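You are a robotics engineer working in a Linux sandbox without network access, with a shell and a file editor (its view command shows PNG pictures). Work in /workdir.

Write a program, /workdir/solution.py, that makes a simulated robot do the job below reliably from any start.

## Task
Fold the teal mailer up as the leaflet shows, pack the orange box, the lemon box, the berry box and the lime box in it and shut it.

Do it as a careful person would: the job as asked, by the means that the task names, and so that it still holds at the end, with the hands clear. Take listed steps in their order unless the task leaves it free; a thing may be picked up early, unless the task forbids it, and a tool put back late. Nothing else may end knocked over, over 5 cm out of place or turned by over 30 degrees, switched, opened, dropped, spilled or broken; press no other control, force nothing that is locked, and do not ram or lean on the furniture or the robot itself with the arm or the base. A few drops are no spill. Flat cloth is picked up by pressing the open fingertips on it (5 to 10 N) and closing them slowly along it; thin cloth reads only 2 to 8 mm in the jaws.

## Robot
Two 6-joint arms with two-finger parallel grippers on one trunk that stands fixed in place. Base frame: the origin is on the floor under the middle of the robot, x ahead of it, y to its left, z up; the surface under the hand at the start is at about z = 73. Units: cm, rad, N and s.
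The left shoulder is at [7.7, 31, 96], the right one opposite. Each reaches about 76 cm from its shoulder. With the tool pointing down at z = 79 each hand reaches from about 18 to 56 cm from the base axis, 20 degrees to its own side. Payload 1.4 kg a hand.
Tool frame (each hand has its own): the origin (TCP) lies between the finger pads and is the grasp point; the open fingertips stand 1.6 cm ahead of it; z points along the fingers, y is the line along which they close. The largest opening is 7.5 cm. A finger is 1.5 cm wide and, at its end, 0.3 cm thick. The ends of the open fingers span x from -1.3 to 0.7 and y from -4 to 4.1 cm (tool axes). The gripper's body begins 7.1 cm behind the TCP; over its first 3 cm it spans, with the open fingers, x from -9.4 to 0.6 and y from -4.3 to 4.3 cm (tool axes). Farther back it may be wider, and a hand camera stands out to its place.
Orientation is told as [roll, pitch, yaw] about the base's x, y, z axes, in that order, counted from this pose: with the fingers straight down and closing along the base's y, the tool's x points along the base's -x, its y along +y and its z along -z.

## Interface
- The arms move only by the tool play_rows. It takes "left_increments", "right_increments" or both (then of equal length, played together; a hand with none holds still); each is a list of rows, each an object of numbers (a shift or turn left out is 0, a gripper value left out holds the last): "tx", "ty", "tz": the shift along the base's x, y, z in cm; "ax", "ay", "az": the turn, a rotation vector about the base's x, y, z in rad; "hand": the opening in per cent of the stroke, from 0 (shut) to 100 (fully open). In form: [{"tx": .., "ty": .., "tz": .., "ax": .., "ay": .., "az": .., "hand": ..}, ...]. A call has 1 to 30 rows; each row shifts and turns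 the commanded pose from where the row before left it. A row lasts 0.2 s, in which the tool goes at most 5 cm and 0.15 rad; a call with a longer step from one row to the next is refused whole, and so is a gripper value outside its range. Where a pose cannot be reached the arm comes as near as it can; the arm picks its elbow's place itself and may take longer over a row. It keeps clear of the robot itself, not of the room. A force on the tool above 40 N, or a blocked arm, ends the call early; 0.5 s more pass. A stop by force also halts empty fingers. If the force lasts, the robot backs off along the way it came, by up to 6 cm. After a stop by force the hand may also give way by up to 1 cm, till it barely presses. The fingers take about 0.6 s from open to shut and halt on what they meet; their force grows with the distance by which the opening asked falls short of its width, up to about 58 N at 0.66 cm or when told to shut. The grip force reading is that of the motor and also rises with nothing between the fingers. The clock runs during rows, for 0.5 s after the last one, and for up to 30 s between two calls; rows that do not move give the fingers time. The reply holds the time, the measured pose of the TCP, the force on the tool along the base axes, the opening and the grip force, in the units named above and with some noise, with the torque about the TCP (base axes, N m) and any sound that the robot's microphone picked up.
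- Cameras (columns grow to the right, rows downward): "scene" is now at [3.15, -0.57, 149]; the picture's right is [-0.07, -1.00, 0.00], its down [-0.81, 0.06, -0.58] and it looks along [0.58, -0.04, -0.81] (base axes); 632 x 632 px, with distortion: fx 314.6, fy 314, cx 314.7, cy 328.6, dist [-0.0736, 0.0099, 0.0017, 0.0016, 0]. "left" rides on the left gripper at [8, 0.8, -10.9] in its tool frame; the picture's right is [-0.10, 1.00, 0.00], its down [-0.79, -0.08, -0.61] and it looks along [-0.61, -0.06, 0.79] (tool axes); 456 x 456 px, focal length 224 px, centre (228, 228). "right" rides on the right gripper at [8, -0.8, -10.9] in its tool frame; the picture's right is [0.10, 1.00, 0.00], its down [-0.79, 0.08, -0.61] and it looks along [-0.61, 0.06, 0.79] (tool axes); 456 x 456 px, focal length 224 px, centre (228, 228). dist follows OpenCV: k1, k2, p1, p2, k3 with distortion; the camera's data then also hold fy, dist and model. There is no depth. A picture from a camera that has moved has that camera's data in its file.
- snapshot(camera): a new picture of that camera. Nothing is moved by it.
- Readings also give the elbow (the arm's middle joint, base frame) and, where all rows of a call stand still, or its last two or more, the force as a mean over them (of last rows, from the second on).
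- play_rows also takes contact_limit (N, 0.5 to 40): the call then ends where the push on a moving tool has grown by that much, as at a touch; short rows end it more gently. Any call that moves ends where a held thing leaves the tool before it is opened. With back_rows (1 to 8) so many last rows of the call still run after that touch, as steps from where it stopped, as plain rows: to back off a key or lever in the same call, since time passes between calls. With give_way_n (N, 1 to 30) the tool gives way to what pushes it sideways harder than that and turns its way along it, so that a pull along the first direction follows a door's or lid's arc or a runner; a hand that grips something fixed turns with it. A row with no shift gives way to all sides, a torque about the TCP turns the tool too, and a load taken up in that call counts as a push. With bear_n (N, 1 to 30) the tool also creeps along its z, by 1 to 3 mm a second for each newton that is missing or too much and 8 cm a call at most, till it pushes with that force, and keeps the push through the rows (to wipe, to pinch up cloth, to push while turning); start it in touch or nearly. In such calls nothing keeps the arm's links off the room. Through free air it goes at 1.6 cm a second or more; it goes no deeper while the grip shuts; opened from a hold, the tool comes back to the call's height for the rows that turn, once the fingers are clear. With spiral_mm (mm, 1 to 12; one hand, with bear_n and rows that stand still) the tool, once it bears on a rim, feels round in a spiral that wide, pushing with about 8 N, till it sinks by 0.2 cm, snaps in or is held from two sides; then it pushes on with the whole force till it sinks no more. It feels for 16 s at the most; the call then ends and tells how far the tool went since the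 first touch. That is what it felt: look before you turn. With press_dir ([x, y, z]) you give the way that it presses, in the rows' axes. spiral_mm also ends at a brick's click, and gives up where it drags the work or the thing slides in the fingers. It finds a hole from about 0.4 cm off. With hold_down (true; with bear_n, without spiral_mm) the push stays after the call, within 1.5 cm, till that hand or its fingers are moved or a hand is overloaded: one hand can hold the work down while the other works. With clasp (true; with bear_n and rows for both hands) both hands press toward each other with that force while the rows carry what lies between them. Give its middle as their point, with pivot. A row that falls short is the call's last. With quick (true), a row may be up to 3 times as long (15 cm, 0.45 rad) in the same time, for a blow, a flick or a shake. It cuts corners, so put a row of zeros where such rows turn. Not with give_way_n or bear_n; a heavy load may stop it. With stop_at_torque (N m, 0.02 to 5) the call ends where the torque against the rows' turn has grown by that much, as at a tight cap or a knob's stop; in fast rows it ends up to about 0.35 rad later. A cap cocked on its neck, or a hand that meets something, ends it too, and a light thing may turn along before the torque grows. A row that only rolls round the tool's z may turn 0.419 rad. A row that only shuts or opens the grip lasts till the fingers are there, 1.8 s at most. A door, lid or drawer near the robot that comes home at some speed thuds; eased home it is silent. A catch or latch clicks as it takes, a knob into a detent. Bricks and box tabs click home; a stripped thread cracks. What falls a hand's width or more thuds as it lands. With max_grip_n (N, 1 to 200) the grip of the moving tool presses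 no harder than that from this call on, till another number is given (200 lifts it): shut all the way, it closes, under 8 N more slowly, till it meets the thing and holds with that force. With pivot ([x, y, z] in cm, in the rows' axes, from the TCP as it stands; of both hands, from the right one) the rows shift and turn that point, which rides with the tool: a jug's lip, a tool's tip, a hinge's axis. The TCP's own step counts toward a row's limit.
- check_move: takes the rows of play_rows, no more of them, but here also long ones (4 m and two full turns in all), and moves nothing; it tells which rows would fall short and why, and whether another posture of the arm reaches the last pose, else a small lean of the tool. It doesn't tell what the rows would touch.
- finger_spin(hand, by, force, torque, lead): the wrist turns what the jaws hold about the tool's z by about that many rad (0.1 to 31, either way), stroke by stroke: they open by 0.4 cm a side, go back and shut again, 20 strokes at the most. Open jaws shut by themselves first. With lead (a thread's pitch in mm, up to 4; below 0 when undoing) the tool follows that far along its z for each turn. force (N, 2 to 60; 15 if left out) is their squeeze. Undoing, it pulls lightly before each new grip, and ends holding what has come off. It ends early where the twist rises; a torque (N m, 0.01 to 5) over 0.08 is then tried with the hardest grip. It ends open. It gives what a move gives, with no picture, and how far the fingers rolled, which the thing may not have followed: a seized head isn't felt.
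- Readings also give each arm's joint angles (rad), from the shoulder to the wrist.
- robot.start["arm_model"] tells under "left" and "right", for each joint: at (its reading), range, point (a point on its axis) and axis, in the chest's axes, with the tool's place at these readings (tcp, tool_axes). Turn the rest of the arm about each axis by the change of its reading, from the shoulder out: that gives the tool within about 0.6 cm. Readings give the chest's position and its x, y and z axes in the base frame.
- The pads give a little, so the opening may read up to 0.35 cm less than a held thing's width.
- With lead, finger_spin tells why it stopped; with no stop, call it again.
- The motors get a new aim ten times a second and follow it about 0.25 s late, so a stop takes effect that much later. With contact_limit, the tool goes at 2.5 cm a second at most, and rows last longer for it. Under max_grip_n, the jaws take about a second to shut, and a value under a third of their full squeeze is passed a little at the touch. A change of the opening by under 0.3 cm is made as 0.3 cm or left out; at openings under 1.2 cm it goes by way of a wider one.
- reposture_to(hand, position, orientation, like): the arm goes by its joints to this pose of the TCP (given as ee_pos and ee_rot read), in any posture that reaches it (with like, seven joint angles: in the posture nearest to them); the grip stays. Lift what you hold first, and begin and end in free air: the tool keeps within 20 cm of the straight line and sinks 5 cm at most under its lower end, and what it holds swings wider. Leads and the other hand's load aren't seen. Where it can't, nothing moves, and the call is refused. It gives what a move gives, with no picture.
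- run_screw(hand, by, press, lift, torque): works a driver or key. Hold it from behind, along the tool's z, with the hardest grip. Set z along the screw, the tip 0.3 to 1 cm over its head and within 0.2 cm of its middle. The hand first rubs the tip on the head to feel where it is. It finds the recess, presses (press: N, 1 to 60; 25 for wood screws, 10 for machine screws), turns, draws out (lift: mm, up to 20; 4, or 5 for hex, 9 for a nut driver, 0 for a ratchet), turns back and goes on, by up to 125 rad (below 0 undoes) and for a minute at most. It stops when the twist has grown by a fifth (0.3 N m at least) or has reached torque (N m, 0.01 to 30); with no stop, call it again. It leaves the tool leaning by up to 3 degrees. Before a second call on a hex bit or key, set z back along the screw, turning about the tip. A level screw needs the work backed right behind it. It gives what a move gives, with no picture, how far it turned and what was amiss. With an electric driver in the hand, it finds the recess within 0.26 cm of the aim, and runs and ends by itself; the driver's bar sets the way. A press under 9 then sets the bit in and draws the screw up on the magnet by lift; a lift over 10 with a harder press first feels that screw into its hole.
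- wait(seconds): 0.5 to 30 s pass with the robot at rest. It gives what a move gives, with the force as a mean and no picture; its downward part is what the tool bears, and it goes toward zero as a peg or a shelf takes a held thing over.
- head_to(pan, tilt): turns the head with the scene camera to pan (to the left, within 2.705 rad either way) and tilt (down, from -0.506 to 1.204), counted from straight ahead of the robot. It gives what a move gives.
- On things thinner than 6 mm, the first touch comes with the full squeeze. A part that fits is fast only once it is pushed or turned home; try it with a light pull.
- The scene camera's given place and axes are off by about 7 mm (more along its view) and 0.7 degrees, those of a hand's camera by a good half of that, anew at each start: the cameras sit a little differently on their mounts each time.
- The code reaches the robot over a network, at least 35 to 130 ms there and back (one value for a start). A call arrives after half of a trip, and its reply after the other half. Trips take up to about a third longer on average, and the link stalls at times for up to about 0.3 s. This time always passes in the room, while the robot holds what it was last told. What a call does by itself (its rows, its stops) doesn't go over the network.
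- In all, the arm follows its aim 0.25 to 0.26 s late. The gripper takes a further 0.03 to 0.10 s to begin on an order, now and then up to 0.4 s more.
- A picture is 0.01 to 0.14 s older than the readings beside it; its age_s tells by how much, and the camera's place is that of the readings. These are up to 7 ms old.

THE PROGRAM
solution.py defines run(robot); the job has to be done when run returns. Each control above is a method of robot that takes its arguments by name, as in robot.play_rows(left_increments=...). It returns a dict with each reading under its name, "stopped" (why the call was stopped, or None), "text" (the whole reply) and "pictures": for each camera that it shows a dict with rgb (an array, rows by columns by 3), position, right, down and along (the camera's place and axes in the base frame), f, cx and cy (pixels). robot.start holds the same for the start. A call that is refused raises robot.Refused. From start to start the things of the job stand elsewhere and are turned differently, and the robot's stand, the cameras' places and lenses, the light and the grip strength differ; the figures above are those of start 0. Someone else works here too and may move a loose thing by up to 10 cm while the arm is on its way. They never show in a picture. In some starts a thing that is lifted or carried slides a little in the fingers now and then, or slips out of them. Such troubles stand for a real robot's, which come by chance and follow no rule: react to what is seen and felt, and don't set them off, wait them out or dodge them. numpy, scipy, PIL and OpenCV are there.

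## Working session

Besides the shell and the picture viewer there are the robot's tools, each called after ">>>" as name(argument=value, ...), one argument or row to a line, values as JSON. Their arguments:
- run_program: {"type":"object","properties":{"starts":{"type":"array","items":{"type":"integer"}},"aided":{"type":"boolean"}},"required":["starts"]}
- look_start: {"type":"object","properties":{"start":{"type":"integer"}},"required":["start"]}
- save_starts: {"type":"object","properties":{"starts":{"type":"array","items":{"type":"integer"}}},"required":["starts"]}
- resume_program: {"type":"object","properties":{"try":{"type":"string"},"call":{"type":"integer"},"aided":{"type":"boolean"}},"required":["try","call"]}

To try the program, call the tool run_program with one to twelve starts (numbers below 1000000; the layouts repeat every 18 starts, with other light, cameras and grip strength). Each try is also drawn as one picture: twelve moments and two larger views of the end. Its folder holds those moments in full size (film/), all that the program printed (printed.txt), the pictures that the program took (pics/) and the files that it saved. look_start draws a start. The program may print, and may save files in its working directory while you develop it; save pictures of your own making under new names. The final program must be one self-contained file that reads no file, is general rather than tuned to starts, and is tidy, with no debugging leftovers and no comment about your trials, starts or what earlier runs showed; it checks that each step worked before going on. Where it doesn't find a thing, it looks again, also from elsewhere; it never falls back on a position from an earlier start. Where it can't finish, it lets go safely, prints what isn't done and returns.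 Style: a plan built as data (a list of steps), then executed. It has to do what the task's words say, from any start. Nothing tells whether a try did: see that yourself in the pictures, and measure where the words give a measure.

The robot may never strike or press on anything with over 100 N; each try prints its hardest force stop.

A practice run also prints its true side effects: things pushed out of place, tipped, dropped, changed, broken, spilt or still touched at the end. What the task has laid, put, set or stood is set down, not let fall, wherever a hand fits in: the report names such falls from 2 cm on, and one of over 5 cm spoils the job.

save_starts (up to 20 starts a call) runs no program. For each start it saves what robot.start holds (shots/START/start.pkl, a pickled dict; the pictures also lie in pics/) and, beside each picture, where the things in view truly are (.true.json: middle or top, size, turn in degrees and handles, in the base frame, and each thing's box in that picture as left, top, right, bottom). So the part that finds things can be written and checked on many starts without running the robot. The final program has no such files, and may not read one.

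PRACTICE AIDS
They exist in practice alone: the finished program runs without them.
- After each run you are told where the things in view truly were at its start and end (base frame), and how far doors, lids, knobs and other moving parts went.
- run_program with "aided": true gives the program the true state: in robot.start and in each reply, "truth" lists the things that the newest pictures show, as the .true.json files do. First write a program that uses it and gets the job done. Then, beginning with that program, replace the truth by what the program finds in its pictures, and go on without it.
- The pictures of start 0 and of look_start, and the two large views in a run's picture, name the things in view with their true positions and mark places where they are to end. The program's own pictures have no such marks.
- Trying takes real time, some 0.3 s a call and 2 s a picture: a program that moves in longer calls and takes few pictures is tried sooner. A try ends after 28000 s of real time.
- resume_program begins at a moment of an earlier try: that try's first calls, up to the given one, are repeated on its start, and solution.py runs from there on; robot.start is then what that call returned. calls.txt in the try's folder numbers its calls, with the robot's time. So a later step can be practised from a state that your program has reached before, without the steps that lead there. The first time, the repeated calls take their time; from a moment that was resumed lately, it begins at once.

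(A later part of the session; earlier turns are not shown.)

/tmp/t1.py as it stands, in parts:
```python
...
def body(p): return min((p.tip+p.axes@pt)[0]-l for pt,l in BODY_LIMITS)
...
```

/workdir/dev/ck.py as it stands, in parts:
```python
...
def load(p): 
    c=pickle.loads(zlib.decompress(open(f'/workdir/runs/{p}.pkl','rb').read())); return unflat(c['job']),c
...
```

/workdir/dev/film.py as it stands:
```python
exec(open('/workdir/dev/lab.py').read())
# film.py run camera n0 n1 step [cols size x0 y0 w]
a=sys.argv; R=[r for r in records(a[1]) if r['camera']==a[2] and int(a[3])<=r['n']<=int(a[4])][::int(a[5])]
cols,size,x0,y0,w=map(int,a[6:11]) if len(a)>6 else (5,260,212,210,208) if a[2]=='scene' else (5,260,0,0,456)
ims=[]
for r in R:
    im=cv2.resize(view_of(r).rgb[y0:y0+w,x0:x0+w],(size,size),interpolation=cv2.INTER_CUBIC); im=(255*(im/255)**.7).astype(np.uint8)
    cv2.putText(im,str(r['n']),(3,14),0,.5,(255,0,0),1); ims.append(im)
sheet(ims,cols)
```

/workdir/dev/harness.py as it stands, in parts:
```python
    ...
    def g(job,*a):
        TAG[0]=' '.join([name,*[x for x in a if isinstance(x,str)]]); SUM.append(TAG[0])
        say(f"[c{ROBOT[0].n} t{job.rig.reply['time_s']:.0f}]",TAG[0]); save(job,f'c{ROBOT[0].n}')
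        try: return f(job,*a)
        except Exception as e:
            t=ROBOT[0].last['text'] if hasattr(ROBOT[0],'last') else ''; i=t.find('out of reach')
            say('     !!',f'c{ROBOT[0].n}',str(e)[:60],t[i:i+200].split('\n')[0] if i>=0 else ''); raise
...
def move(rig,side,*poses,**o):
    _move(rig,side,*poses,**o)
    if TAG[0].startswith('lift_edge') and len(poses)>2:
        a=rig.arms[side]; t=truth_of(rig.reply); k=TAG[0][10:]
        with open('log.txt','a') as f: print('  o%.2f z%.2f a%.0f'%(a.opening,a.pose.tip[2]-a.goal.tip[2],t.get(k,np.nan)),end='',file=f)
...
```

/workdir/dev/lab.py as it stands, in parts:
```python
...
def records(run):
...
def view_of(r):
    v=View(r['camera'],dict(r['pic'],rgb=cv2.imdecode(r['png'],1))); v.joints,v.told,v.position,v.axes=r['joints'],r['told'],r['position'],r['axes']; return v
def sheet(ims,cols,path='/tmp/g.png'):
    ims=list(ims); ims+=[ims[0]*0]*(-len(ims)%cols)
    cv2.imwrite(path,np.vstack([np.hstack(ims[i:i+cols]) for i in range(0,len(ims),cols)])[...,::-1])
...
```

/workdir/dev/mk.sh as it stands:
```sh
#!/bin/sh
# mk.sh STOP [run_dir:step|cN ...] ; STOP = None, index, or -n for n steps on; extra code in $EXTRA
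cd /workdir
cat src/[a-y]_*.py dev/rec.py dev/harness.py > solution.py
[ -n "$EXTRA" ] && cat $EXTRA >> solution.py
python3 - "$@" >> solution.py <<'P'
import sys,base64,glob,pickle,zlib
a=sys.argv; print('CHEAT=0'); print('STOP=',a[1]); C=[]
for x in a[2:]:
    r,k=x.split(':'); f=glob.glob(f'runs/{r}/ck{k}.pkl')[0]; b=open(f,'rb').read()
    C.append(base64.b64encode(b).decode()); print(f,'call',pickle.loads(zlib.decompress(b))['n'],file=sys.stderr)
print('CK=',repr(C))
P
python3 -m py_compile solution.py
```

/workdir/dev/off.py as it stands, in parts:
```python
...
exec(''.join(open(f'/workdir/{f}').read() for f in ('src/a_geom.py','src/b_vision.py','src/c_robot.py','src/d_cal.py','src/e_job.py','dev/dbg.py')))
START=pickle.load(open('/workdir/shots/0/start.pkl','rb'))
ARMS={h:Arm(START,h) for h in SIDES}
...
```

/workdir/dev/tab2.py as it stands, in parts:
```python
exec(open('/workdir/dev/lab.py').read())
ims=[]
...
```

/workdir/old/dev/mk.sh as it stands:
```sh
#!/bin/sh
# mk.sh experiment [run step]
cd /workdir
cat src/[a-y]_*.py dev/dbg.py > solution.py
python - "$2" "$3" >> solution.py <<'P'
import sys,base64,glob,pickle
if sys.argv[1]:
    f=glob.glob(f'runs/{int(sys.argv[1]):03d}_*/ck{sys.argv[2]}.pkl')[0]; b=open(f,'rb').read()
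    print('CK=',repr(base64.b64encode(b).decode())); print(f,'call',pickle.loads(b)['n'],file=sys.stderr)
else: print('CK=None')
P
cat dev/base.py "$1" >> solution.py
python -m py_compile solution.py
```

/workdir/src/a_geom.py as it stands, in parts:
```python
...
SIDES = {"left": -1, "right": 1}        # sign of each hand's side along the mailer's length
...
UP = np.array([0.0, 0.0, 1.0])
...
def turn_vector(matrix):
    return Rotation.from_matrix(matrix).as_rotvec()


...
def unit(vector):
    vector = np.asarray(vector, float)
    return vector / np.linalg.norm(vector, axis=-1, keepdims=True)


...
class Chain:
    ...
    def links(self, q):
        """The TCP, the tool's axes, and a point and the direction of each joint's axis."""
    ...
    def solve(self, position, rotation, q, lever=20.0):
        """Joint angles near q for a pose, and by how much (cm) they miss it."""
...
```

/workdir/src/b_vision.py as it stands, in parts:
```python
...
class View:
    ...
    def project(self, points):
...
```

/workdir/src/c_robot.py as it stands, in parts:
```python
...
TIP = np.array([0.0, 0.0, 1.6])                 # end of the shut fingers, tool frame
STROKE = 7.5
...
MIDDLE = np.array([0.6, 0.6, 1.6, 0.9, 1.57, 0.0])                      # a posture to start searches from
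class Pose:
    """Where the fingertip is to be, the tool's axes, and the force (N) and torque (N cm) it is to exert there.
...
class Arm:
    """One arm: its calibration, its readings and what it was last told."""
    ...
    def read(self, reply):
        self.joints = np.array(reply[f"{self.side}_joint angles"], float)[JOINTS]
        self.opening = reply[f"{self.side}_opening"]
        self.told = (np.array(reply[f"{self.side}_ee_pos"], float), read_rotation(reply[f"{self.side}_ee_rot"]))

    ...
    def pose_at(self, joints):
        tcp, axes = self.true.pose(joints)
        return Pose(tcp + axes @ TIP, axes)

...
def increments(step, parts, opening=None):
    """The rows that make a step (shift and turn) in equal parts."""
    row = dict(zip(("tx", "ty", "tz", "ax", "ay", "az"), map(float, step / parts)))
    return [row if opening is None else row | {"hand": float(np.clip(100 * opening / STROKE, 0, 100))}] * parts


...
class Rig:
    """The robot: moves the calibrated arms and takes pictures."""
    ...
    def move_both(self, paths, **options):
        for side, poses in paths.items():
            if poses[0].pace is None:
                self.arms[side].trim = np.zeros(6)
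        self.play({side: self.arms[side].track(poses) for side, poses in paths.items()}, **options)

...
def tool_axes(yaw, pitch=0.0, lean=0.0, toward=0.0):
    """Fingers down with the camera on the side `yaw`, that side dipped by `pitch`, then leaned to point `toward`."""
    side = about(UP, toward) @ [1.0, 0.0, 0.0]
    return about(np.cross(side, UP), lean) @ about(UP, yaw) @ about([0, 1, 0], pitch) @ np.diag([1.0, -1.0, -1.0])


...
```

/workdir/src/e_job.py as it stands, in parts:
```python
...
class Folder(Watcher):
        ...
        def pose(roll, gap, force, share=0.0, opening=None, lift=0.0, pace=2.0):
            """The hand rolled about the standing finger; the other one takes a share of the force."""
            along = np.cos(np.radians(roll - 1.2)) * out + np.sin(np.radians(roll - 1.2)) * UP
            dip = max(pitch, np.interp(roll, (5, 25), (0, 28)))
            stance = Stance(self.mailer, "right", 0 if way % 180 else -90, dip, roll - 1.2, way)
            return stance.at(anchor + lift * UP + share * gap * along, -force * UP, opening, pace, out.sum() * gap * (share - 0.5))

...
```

```bash
cd /workdir; cat > /tmp/x.py <<'E'
def run(robot):
    rig=Rig(robot); rng=np.random.default_rng(1); out=[]
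    rig.move_both({s:[Pose([27,-41*SIDES[s],99],tool_axes(-135*SIDES[s]),opening=STROKE,pace=None)] for s in SIDES})
    side='left'; arm=rig.arms[side]
    rig.move(side,Pose([40,20,90],tool_axes(150),pace=None))
    while len(out)<500:
        axes=tool_axes(rng.uniform(-180,180),rng.uniform(-10,50)*(rng.random()<.8),rng.uniform(0,55)*(rng.random()<.5),rng.uniform(-180,180))
        tip=np.array([0,rng.uniform(-12,40),73+rng.exponential(6)])
        x0=30-min((axes@p)[0] for p in ([0,0,-21.6],[10,0,-12.5],[-4.4,0,-26]))
        poses=[Pose(tip+[x0-k,0,0],axes) for k in range(22)]
        Q=[]; q=None
        for p in poses:
            q=arm.solve(p,q,0.12)
            if q is None: break
            Q.append(q)
        if len(Q)<10 or np.degrees(np.arccos(-axes[2,2]))>62: continue
        Q=[arm.wanted+(Q[0]-arm.wanted)*k/8 for k in range(1,8)]+Q
        last=arm.aim; rows=[]
        for q in Q:
            aim=arm.chain.pose(q); rows+=increments(np.r_[aim[0]-last[0],turn_vector(aim[1]@last[1].T)],1); last=aim
        try: r=robot.check_move(left_increments=rows)
        except robot.Refused as e: print(e); continue
        out.append((np.array(Q),r['text']))
    pickle.dump(out,open('body.pkl','wb')); print(out[0][1][:600]); print(out[1][1][:600])
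E
EXTRA=/tmp/x.py sh dev/mk.sh None
```

```text
(no output)
```

>>> run_program(
  starts=[0],
  aided=true,
)

```text
start 0: the program ran to its end; ended at 92 s after 502 calls; force stops 0; side effects: none; picture: runs/145_start0/film.png
truly, at the start (base frame, cm): teal mailer middle [37.1, -0.8, 73.1], turned -73.0 degrees; orange box middle [58.7, 29.6, 73.9], turned -70.0 degrees; teal mailer inside top [37.4, -0.7, 73.2], turned -73.0 degrees; lemon box middle [55.3, -36.3, 73.9], turned -177.0 degrees; berry box middle [52.1, 15.4, 74.1], turned 45.0 degrees; lime box middle [53.8, -25.6, 73.9], turned -147.0 degrees; teal mailer right front ear middle [33.1, -12.6, 73.1], turned to -0.0 degrees (shut 90.0, open 0.0); teal mailer right inner wall middle [41.8, -16.3, 73.1], turned to -0.0 degrees (shut 90.0, open 0.0); teal mailer right wall top middle [41.1, -13.7, 73.1], turned to -0.0 degrees (shut 90.0, open 0.0); teal mailer right outer wall middle [40.2, -11.1, 73.1], turned to -0.0 degrees (shut 90.0, open 0.0); teal mailer right back ear middle [47.0, -8.3, 73.1], turned to 0.0 degrees (shut 90.0, open 0.0); teal mailer front wall middle [30.0, -2.9, 73.1], turned to -0.0 degrees (shut 90.0, open 0.0); teal mailer back wall middle [44.1, 1.4, 73.1], turned to -0.0 degrees (shut 90.0, open 0.0); mill crank middle [44.0, 50.3, 76.1], turned -90.0 degrees; teal mailer right lid wing middle [54.0, -5.3, 73.1], turned to 0.0 degrees (shut 90.0, open 0.0); ring burr middle [38.5, 58.5, 74.3], turned -120.0 degrees
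truly, at the end (base frame, cm): teal mailer middle [37.1, -0.8, 73.1], turned -73.0 degrees; orange box middle [58.7, 29.6, 73.9], turned -70.0 degrees; teal mailer inside top [37.4, -0.7, 73.2], turned -73.0 degrees; lemon box middle [55.3, -36.3, 73.9], turned -177.0 degrees; berry box middle [52.1, 15.4, 74.1], turned 45.0 degrees; lime box middle [53.8, -25.6, 73.9], turned -147.0 degrees; teal mailer left back ear middle [41.0, 11.0, 73.1], turned to 0.0 degrees (shut 90.0, open 0.0); teal mailer left inner wall middle [32.3, 14.7, 73.1], turned to 0.0 degrees (shut 90.0, open 0.0); teal mailer left wall top middle [33.1, 12.2, 73.1], turned to 0.0 degrees (shut 90.0, open 0.0); teal mailer left lid wing middle [48.5, 12.5, 73.1], turned to -0.0 degrees (shut 90.0, open 0.0); teal mailer left outer wall middle [33.9, 9.5, 73.1], turned to 0.0 degrees (shut 90.0, open 0.0); teal mailer left front ear middle [27.2, 6.8, 73.1], turned to -0.0 degrees (shut 90.0, open 0.0); teal mailer back wall middle [44.1, 1.4, 73.1], turned to -0.0 degrees (shut 90.0, open 0.0); teal mailer lid middle [51.1, 3.6, 73.1], turned to -0.0 degrees (shut 90.0, open 0.0); cracked liner middle [44.5, -49.0, 81.7], turned 90.0 degrees; teal mailer tuck flap middle [57.8, 5.6, 73.1], turned to 0.0 degrees (shut 90.0, open 0.0)
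truly, parts that move: teal mailer right front ear turns from 90 (shut) to 0 (open) degrees: -0 at the start, -0 to -0 on the way, -0 at the end; teal mailer right inner wall turns from 90 (shut) to 0 (open) degrees: -0 at the start, -0 to -0 on the way, -0 at the end; teal mailer right wall top turns from 90 (shut) to 0 (open) degrees: -0 at the start, -0 to -0 on the way, -0 at the end; teal mailer right outer wall turns from 90 (shut) to 0 (open) degrees: -0 at the start, -0 to -0 on the way, -0 at the end; teal mailer right back ear turns from 90 (shut) to 0 (open) degrees: 0 at the start, 0 to 0 on the way, 0 at the end; teal mailer front wall turns from 90 (shut) to 0 (open) degrees: -0 at the start, -0 to -0 on the way, -0 at the end; teal mailer back wall turns from 90 (shut) to 0 (open) degrees: -0 at the start, -0 to -0 on the way, -0 at the end; teal mailer right lid wing turns from 90 (shut) to 0 (open) degrees: 0 at the start, 0 to 0 on the way, 0 at the end
left hand would fall short: row 16, 17, 18, 19, 20, 21, 22, 23, 24, 25, 26, 27, 28, 29 (row 16: the arm would meet the robot's body; short by 0.5 cm and 0.0 rad; no clear posture reaches the last pose from here)
every row is in reach
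```

```bash
cd /workdir; cat > /tmp/t.py <<'E'
exec(open('/workdir/dev/lab.py').read())
np.set_printoptions(precision=1,suppress=True,linewidth=170)
START=pickle.load(open('/workdir/shots/0/start.pkl','rb')); a=Arm(START,'left')
D=pickle.load(open('runs/145_start0/body.pkl','rb')); B=[];OK=[]
import collections; C=collections.Counter()
for Q,t in D:
    m=re.search(r'\(row (\d+): ([^;]*); short by ([\d.]+)',t)
    if not m: OK+=list(Q[7:]); C['ok']+=1; continue
    k=int(m.group(1))-1; C[m.group(2),k>7]+=1
    if k>7: OK+=list(Q[7:k])
    if k>7 and 'body' in m.group(2):
        s=min(float(m.group(3)),1); B.append(Q[k]+s*(Q[k-1]-Q[k]))
print(C); pickle.dump((B,OK),open('/tmp/body.pkl','wb'))
import matplotlib; matplotlib.use('Agg'); import matplotlib.pyplot as plt
def pts(q):
    tcp,tool,p,ax=a.chain.links(q); tip=tcp+tool@TIP
    return np.array([p[2],p[3],p[4],p[5],tip+tool@[-4.4,0,-10],tip+tool@[9,0,-12.5],tip])
PB=np.array([pts(q) for q in B]); PO=np.array([pts(q) for q in OK])
f,ax=plt.subplots(2,7,figsize=(21,7))
for k in range(7):
    for r,c in enumerate((1,2)):
        ax[r,k].plot(PO[:,k,0],PO[:,k,c],'g.',ms=1); ax[r,k].plot(PB[:,k,0],PB[:,k,c],'r.',ms=3); ax[r,k].grid(); ax[r,k].set_title('elbow j4 j5 j6 body cam tip'.split()[k])
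plt.tight_layout(); plt.savefig('/tmp/g.png',dpi=75)
tcp,tool,p,axs=a.chain.links(MIDDLE); print((p-tcp-tool@TIP)@tool)
E
python3 /tmp/t.py
```

```text
Counter({("the arm would meet the robot's body", True): 393, 'ok': 97, ("the arm would meet the robot's body", False): 10})Traceback (most recent call last):
  File "/tmp/t.py", line 14, in <module>
    import matplotlib; matplotlib.use('Agg'); import matplotlib.pyplot as plt
    ^^^^^^^^^^^^^^^^^
ModuleNotFoundError: No module named 'matplotlib'
```

View /tmp/g.png

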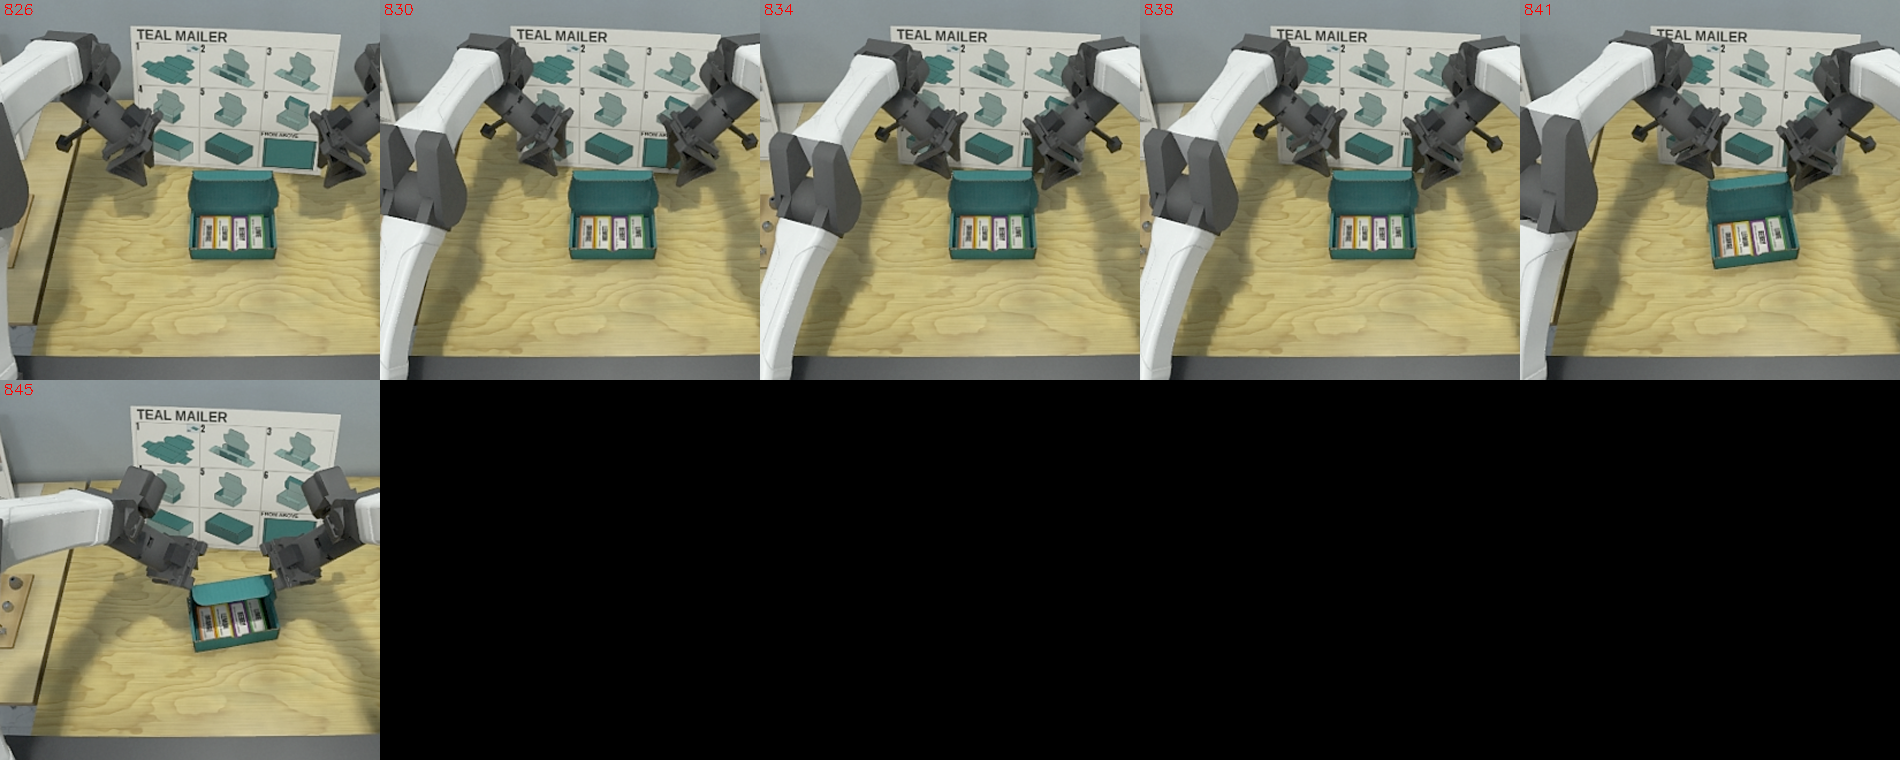

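```bash
cd /workdir; cat > /tmp/t2.py <<'E'
exec(open('/workdir/dev/lab.py').read())
np.set_printoptions(precision=1,suppress=True,linewidth=170)
START=pickle.load(open('/workdir/shots/0/start.pkl','rb')); a=Arm(START,'left')
B,OK=pickle.load(open('/tmp/body.pkl','rb'))
def pts(q):
    tcp,tool,p,ax=a.chain.links(q); tip=tcp+tool@TIP
    return np.array([p[2],p[3],p[4],p[5],tip+tool@[-4.4,0,-10],tip+tool@[9,0,-12.5],tip])
PB=np.array([pts(q) for q in B]); PO=np.array([pts(q) for q in OK]); ims=[]
for c,o in ((1,-20),(2,70)):
    for k in range(7):
        im=np.full((360,210,3),255,np.uint8)
        for g in range(0,70,5): cv2.line(im,(g*6,0),(g*6,360),(220,)*3); cv2.line(im,(0,g*6),(210,g*6),(220,)*3); cv2.putText(im,str(o+60-g),(0,g*6),0,.3,(0,0,0)); cv2.putText(im,str(g),(g*6,355),0,.3,(0,0,0))
        for P,col in ((PO,(0,170,0)),(PB,(255,0,0))):
            for p in P[:,k]: cv2.circle(im,(int(p[0]*6),int((o+60-p[c])*6)),int(col[0]>0),col,-1)
        cv2.putText(im,'elbow j4 j5 j6 body cam tip'.split()[k],(30,12),0,.5,(0,0,0)); ims.append(im)
sheet(ims,7)
tcp,tool,p,axs=a.chain.links(MIDDLE); print((p-tcp-tool@TIP)@tool)
E
python3 /tmp/t2.py
```

```text
[[ 36.5  -0.  -11. ]
 [ 34.3  -0.  -15. ]
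 [ 18.5  -0.  -36.2]
 [ -4.4  -0.  -25.6]
 [ -8.3  -0.  -18.2]
 [ -4.4  -0.  -14.7]]
```

View /tmp/g.png

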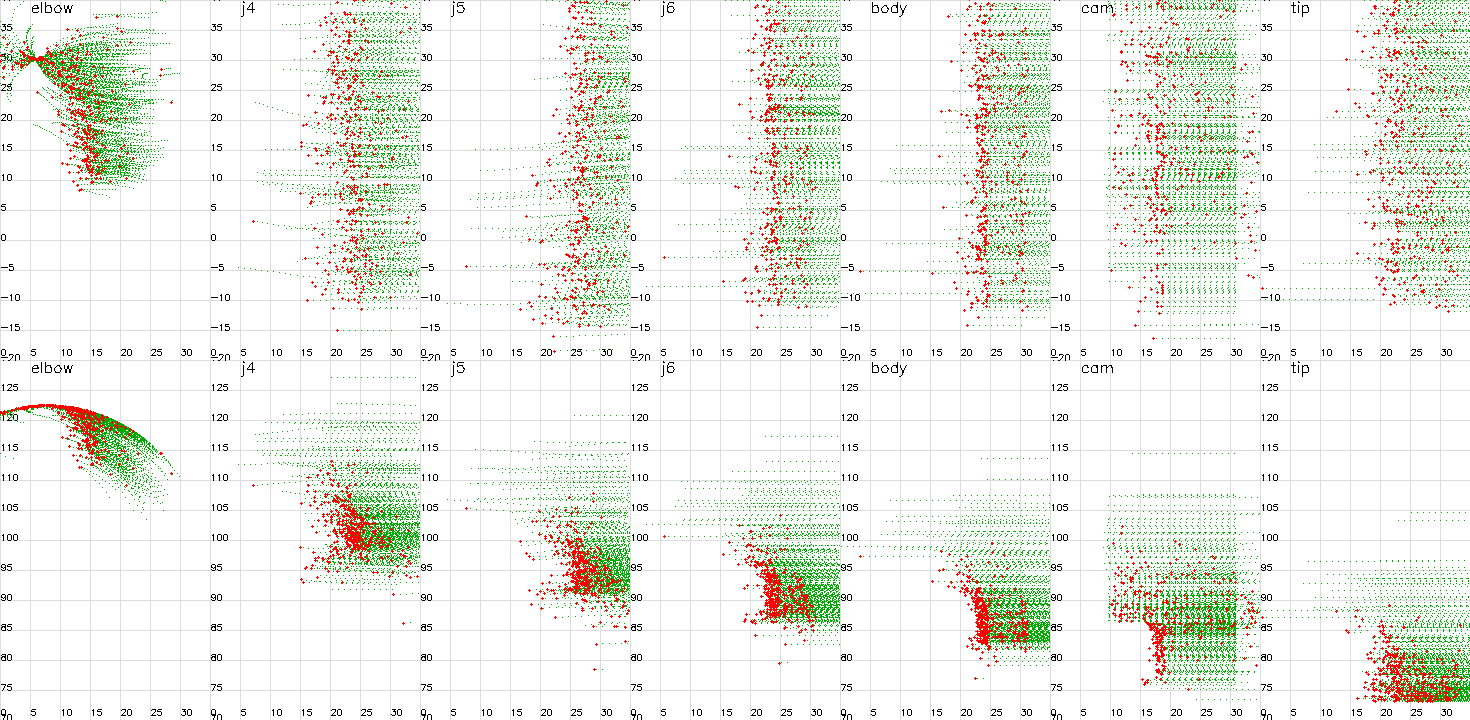

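```bash
cd /workdir; cat > /tmp/t2.py <<'E'
exec(open('/workdir/dev/lab.py').read())
np.set_printoptions(precision=1,suppress=True,linewidth=170)
START=pickle.load(open('/workdir/shots/0/start.pkl','rb')); a=Arm(START,'left')
B,OK=pickle.load(open('/tmp/body.pkl','rb'))
def P(Q): p=[a.pose_at(q) for q in Q]; return np.array([x.tip for x in p]),np.array([x.axes for x in p])
PB,PO=P(B),P(OK[::3])
def dist(x,T,A,all=False):
    S=x[2:].reshape(-1,4); C=T[:,None]+np.einsum('nij,kj->nki',A,S[:,:3]); d=C[...,::2]-x[:2]
    r=np.linalg.norm(np.maximum(d,0),axis=-1)+np.minimum(d.max(-1),0)-S[:,3]
    return r if all else r.min(1)
for S in ([[-4.4,0,-10,8.5],[9,0,-12.5,2.5]],[[-4.4,0,-10,8.5],[9,0,-12.5,2.5],[-4.4,0,-16,7]],[[-4.4,0,-10,8.5],[9,0,-12.5,2.5],[-4.4,0,-16,7],[-2,0,-4,5]],[[-4.4,3,-10,6],[-4.4,-3,-10,6],[9,0,-12.5,2.5],[-4.4,0,-16,7],[-2,0,-4,5]]):
    x0=np.r_[15.5,84.5,np.ravel(S)]
    x=least_squares(lambda x:np.r_[dist(x,*PB),np.minimum(dist(x,*PO),0),(x-x0)*.05],x0,loss='soft_l1',f_scale=.3).x
    r=dist(x,*PB); print(x[:2],x[2:].reshape(-1,4).round(1).tolist(),np.percentile(r,[0,2,10,50,90,98,100]),np.bincount(dist(x,*PB,True).argmin(1)))
E
python3 /tmp/t2.py
```

```text
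[14.7 84.5] [[-3.6, -0.1, -7.5, 8.9], [9.1, 1.0, -13.4, 3.0]] [-2.7 -1.9 -0.7  0.1  1.   2.5  7.5] [269 124]
[14.7 84.4] [[-3.6, -0.1, -7.4, 8.9], [9.2, 1.0, -13.4, 3.0], [-4.1, 1.6, -15.9, 6.8]] [-2.6 -1.9 -0.7  0.1  1.   2.5  7.5] [267 123   3]
[15.2 85. ] [[-4.1, -0.0, -9.0, 8.4], [9.0, 1.0, -13.5, 2.4], [-4.1, 0.7, -15.3, 5.8], [-0.8, -1.1, -3.8, 5.3]] [-2.8 -1.8 -0.7  0.   0.9  2.2  6.8] [183 123   2  85]
[14.2 84.8] [[-1.9, 2.9, -5.7, 6.1], [-8.7, -5.5, -7.5, 3.2], [9.5, 1.1, -13.8, 3.1], [-4.2, 1.9, -16.7, 7.1], [-1.6, -2.1, -6.1, 6.8]] [-2.7 -1.4 -0.4  0.   0.5  2.8  7.6] [ 61  61 125   4 142]
```

```bash
cd /workdir; sed -i '/^for S in/,$d' /tmp/t2.py; cat >> /tmp/t2.py <<'E'
rng=np.random.default_rng(0)
def full(x):
    S=x[2:].reshape(-1,4); return np.r_[x,(S[1:]*[1,-1,1,1]).ravel()]
for n in (1,2,3):
  best=None
  for t in range(8):
    x0=np.r_[15,85,9,1,-13.4,3,np.c_[rng.uniform(-9,1,n),rng.uniform(1,8,n),rng.uniform(-18,0,n),rng.uniform(2,6,n)].ravel()]
    f=least_squares(lambda x:np.r_[dist(full(x),*PB),np.minimum(dist(full(x),*PO),0),(x-x0)*.02],x0,loss='cauchy',f_scale=.3)
    if best is None or f.cost<best.cost: best=f
  x=best.x; r=dist(full(x),*PB); print(x[:2],x[2:].reshape(-1,4).round(1).tolist(),np.percentile(r,[0,2,10,50,90,98,100]))
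for k in np.argsort(-r)[:8]: print(r[k].round(1),B[k],PB[0][k],a.chain.links(B[k])[2][2:].round(0).tolist())
E
python3 /tmp/t2.py
```

```text
[14.9 84.8] [[9.0, 1.0, -13.6, 2.8], [-2.4, 2.1, -6.7, 6.5]] [-2.8 -1.3 -0.5  0.1  2.5  3.7  8.1]
[14.8 85. ] [[9.1, 1.0, -13.8, 2.8], [-8.5, 5.2, -7.5, 3.0], [-1.7, 2.7, -6.0, 5.6]] [-2.8 -1.  -0.3  0.1  0.5  3.3  8. ]
[15.1 85.4] [[9.0, 1.1, -13.9, 2.4], [-8.5, -5.2, -7.7, 2.6], [-1.7, 3.0, -6.9, 5.0], [-0.1, 3.4, -1.7, 2.6]] [-2.8 -1.2 -0.3  0.   0.4  2.8  8.1]
8.1 [-0.  -0.3  2.5  0.7  1.6  0.1] [26.1 30.3 86.6] [[-1.0, 30.0, 121.0], [23.0, 30.0, 112.0], [29.0, 30.0, 106.0], [26.0, 30.0, 102.0]]
6.8 [-0.4 -0.5  2.6  0.5  1.6  0. ] [26.4 39.5 87.1] [[-3.0, 26.0, 119.0], [18.0, 36.0, 112.0], [25.0, 39.0, 107.0], [23.0, 38.0, 102.0]]
5.8 [-0.3 -0.2  2.6  0.6  1.4 -0.1] [25.5 33.  83.2] [[2.0, 29.0, 122.0], [23.0, 35.0, 109.0], [29.0, 36.0, 103.0], [26.0, 35.0, 98.0]]
5.4 [-0.1 -0.3  2.4  1.   1.6  0.1] [21.5 30.6 89.1] [[0.0, 30.0, 121.0], [25.0, 31.0, 115.0], [29.0, 31.0, 108.0], [25.0, 31.0, 104.0]]
4.7 [ 0.1 -0.5  2.6  0.7  1.5 -0.3] [24.1 27.2 85.4] [[-4.0, 31.0, 120.0], [20.0, 28.0, 111.0], [26.0, 28.0, 105.0], [23.0, 28.0, 101.0]]
4.2 [-0.  -0.2  2.4  0.9  1.6  0.1] [21.9 29.9 85.6] [[4.0, 30.0, 122.0], [26.0, 30.0, 111.0], [30.0, 30.0, 104.0], [26.0, 30.0, 100.0]]
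3.7 [ 0.5 -0.1  2.5  0.7  1.8  0.1] [22.9 25.  83.7] [[5.0, 31.0, 122.0], [24.0, 21.0, 109.0], [28.0, 19.0, 102.0], [25.0, 21.0, 98.0]]
3.2 [0.1 0.1 2.5 0.7 1.6 0.1] [20.6 28.5 80. ] [[10.0, 30.0, 122.0], [29.0, 28.0, 105.0], [31.0, 28.0, 97.0], [27.0, 28.0, 94.0]]
```

```bash
cd /workdir; sed -i '/^rng=/,$d' /tmp/t2.py; cat >> /tmp/t2.py <<'E'
for extra in ([],[[-4.4,0,-16,6]],[[-4.4,0,-21,6]],[[-4.4,0,-21,7]]):
  x=np.r_[14.8,85,np.ravel([(a,s*b,c,r) for a,b,c,r in [(9.1,1,-13.8,2.8),(-8.5,5.2,-7.5,3.0),(-1.7,2.7,-6,5.6)]+extra for s in (1,-1)])]
  r=dist(x,*PB); el=np.array(B)[:,2]; lean=PB[1][:,0,2]
  for name,m in (('elbow<2.35',el<2.35),('lean>.45',lean>.45),('lean<-.3',lean<-.3),('low',PB[0][:,2]<78)): print(extra,name,m.sum(),np.percentile(r[m],[0,10,50,90,98,100]))
for k in np.argsort(-r)[8:16]: print(r[k].round(1),B[k],PB[0][k],PB[1][k][:,2],PB[1][k][:,0])
E
python3 /tmp/t2.py
```

```text
[] elbow<2.35 171 [-2.9 -0.6 -0.1  0.4  1.3  1.9]
[] lean>.45 45 [-2.9 -1.3 -0.5  0.1  0.8  1.6]
[] lean<-.3 26 [-1.9 -0.6  0.1  1.5  2.1  2.3]
[] low 253 [-3.5 -0.9 -0.1  0.2  0.7  1.6]
[[-4.4, 0, -16, 6]] elbow<2.35 171 [-2.9 -0.7 -0.1  0.4  1.2  1.9]
[[-4.4, 0, -16, 6]] lean>.45 45 [-2.9 -1.4 -0.6 -0.1  0.1  0.2]
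[[-4.4, 0, -16, 6]] lean<-.3 26 [-1.9 -0.6  0.1  1.5  2.1  2.3]
[[-4.4, 0, -16, 6]] low 253 [-3.5 -0.9 -0.2  0.2  0.5  1.6]
[[-4.4, 0, -21, 6]] elbow<2.35 171 [-2.9 -0.7 -0.1  0.4  1.2  1.9]
[[-4.4, 0, -21, 6]] lean>.45 45 [-2.9 -1.3 -0.5 -0.   0.2  0.4]
[[-4.4, 0, -21, 6]] lean<-.3 26 [-1.9 -0.6  0.1  1.5  2.1  2.3]
[[-4.4, 0, -21, 6]] low 253 [-3.5 -0.9 -0.1  0.2  0.5  1.6]
[[-4.4, 0, -21, 7]] elbow<2.35 171 [-2.9 -0.7 -0.1  0.4  1.2  1.9]
[[-4.4, 0, -21, 7]] lean>.45 45 [-2.9 -2.1 -0.6 -0.1  0.1  0.2]
[[-4.4, 0, -21, 7]] lean<-.3 26 [-1.9 -0.6  0.1  1.5  2.1  2.3]
[[-4.4, 0, -21, 7]] low 253 [-3.5 -0.9 -0.2  0.2  0.5  1.6]
3.2 [ 0.5 -0.4  2.5  1.2  1.2 -1.6] [15.9 22.7 87.3] [-0.3 -0.2 -0.9] [ 0.4  0.8 -0.3]
2.8 [0.1 0.1 2.5 0.7 1.6 0.1] [20.6 28.5 80. ] [-0.1  0.  -1. ] [-1.  -0.   0.1]
2.5 [-0.4 -0.2  2.6  0.6  1.5 -0.2] [22.2 37.6 81.9] [ 0.1  0.  -1. ] [-1.  -0.3 -0.1]
2.4 [ 0.1 -0.5  2.6  1.   1.6 -0.6] [17.  31.4 86.8] [-0.  0. -1.] [-0.7  0.7  0. ]
2.3 [ 0.3 -0.2  2.5  1.2  1.  -1.1] [12.8 21.4 88.1] [-0.4 -0.4 -0.8] [-0.3  0.9 -0.3]
2.0 [ 0.2 -0.4  2.6  0.9  1.5 -0.7] [19.9 28.3 85.6] [ 0.1 -0.1 -1. ] [-0.6  0.8 -0.1]
1.9 [ 1.5  0.1  2.2  0.2  1.  -0.7] [ 0.5 -8.2 87.1] [-0.5 -0.5 -0.7] [ 0.5  0.5 -0.7]
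1.6 [0.9 0.8 1.7 0.8 0.9 0.4] [18.1 -3.1 77.5] [-0.5 -0.3 -0.8] [-0.8  0.5  0.4]
```

```bash
cd /workdir; cat > /tmp/x.py <<'E'
_settle=Rig.settle
def settle(rig,*s,**k):
    _settle(rig,*s,**k)
    for h,a in rig.arms.items(): print(h,a.wanted.round(2),a.joints.round(2),a.trim.round(3),rig.reply[h+'_wrist_torque'])
    print(rig.reply['text'][:300]); raise SystemExit
Rig.settle=settle
E
EXTRA=/tmp/x.py sh dev/mk.sh -1 142_start27:c823
```

```text
runs/142_start27/ckc823.pkl call 823
```

>>> resume_program(
  try="142_start27",
  call=823,
  aided=true,
)

```text
start 27: the program ran to its end; ended at 1491 s after 6 calls; force stops 0; side effects: none; picture: runs/146_start27/film.png
truly, at the start (base frame, cm): teal mailer middle [28.0, -2.5, 73.1], turned -90.0 degrees; orange box middle [39.0, 30.8, 73.9], turned 124.0 degrees; teal mailer inside top [28.4, -2.5, 73.2], turned -90.0 degrees; lemon box middle [38.3, -18.2, 73.9], turned -162.0 degrees; berry box middle [50.4, 26.1, 73.9], turned -176.0 degrees; lime box middle [52.3, -29.6, 73.9], turned 120.0 degrees; teal mailer right back ear middle [35.2, -12.6, 73.1], turned to 0.0 degrees (shut 90.0, open 0.0); teal mailer right wall top middle [28.0, -16.0, 73.1], turned to -0.0 degrees (shut 90.0, open 0.0); teal mailer right inner wall middle [28.0, -18.7, 73.1], turned to -0.0 degrees (shut 90.0, open 0.0); teal mailer right outer wall middle [28.0, -13.3, 73.1], turned to -0.0 degrees (shut 90.0, open 0.0); teal mailer right lid wing middle [42.9, -11.8, 73.1], turned to 0.0 degrees (shut 90.0, open 0.0); teal mailer back wall middle [35.4, -2.5, 73.1], turned to -0.0 degrees (shut 90.0, open 0.0); teal mailer right front ear middle [20.8, -12.6, 73.1], turned to -0.0 degrees (shut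 90.0, open 0.0); teal mailer lid middle [42.7, -2.5, 73.1], turned to -0.0 degrees (shut 90.0, open 0.0); mill crank middle [39.0, 50.3, 76.1], turned -90.0 degrees; teal mailer tuck flap middle [49.7, -2.5, 73.1], turned to -0.0 degrees (shut 90.0, open 0.0)
truly, at the end (base frame, cm): teal mailer middle [42.7, -0.7, 73.1], turned -91.0 degrees; orange box middle [42.8, 4.4, 74.1], turned 179.0 degrees; teal mailer inside top [43.1, -0.8, 73.2], turned -91.0 degrees; lemon box middle [42.7, 1.2, 74.1], turned 179.0 degrees; berry box middle [42.6, -2.3, 74.1], turned 179.0 degrees; lime box middle [43.0, -5.6, 74.1], turned 180.0 degrees; teal mailer right lid wing middle [46.5, -8.7, 83.3], turned to 76.0 degrees (shut 90.0, open 0.0); teal mailer left lid wing middle [46.6, 7.0, 83.3], turned to 80.2 degrees (shut 90.0, open 0.0); teal mailer lid middle [48.3, -0.8, 82.8], turned to -10.5 degrees (shut 90.0, open 0.0); teal mailer tuck flap middle [47.2, -0.8, 88.6], turned to 69.5 degrees (shut 90.0, open 0.0); teal mailer right wall top middle [42.6, -8.8, 78.1], turned to 92.9 degrees (shut 90.0, open 0.0); teal mailer left wall top middle [42.8, 7.3, 78.1], turned to 88.6 degrees (shut 90.0, open 0.0); teal mailer right outer wall middle [42.6, -9.0, 75.6], turned to 89.5 degrees (shut 90.0, open 0.0); teal mailer right inner wall middle [42.6, -8.5, 75.6], turned to 86.3 degrees (shut 90.0, open 0.0); teal mailer left inner wall middle [42.8, 7.0, 75.7], turned to 90.6 degrees (shut 90.0, open 0.0); teal mailer left outer wall middle [42.8, 7.6, 75.6], turned to 89.4 degrees (shut 90.0, open 0.0)
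truly, parts that move: teal mailer right back ear turns from 90 (shut) to 0 (open) degrees: 0 at the start, 0 to 0 on the way, 0 at the end; teal mailer right wall top turns from 90 (shut) to 0 (open) degrees: -0 at the start, -0 to 92.9 on the way, 92.9 at the end; teal mailer right inner wall turns from 90 (shut) to 0 (open) degrees: -0 at the start, -0 to 86.3 on the way, 86.3 at the end; teal mailer right outer wall turns from 90 (shut) to 0 (open) degrees: -0 at the start, -0 to 89.5 on the way, 89.5 at the end; teal mailer right lid wing turns from 90 (shut) to 0 (open) degrees: 0 at the start, 0 to 76 on the way, 76 at the end; teal mailer back wall turns from 90 (shut) to 0 (open) degrees: -0 at the start, -0 to 90.7 on the way, 90.7 at the end; teal mailer right front ear turns from 90 (shut) to 0 (open) degrees: -0 at the start, -0 to -0 on the way, -0 at the end; teal mailer lid turns from 90 (shut) to 0 (open) degrees: -0 at the start, -10.5 to -0 on the way, -10.5 at the end
left [ 0.29  1.1   0.69  1.51  0.78 -1.66] [ 0.29  1.1   0.71  1.34  0.78 -1.66] [-0.005 -0.023  0.021  0.018 -0.005 -0.006] [-0.13, -0.64, -0.01]
right [ 0.25  1.06  0.77  1.51  0.81 -1.6 ] [ 0.26  1.06  0.78  1.51  0.81 -1.6 ] [ 0.003 -0.009  0.003  0.002 -0.004  0.002] [0.01, -0.03, -0.03]
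time_s: 1491.2
left_ee_pos: [52.38, 6.96, 85.91]
left_ee_rot: [0.087, -0.787, -1.988]
left_contact_force: [-3.7, 0.7, -2.1]
left_wrist_torque: [-0.13, -0.64, -0.01]
left_opening: 4.37
left_gripper_force: 0.0
left_joint angles: [0.291, 1.096, 0.0, 0.712, 1.337, 0.78, -1.662]
left_elbow: [30.4, 22.7,
```

```bash
cd /workdir; cat > /tmp/t.py <<'E'
exec(open('/workdir/dev/lab.py').read())
np.set_printoptions(precision=1,suppress=True,linewidth=170)
v=view_of([r for r in records('129_start19') if r['camera']=='scene'][3])
px=np.array([(257,265),(410,270),(255,147),(424,154)])*632/640
def pts(x):
    a=np.r_[x[:2],73]; b=np.r_[x[2:4],73]; n=unit(np.cross(UP,b-a)); up=x[4]*n+x[5]*UP; return np.array([a,b,a+up,b+up])
f=least_squares(lambda x:(v.project(pts(x))-px).ravel(),[74,20,74,-20,5,25]); print(pts(f.x),f.fun)
E
python3 /tmp/t.py; python3 dev/film.py 143_start27 scene 834 834 2 1 900 120 150 220
```

```text
[[ 75.3  15.9  73. ]
 [ 72.9 -27.   73. ]
 [ 92.6  15.   98. ]
 [ 90.2 -28.   98. ]] [ 0.2 -0.6  0.1  0.6 -0.2  0.5 -0.1 -0.5]
```

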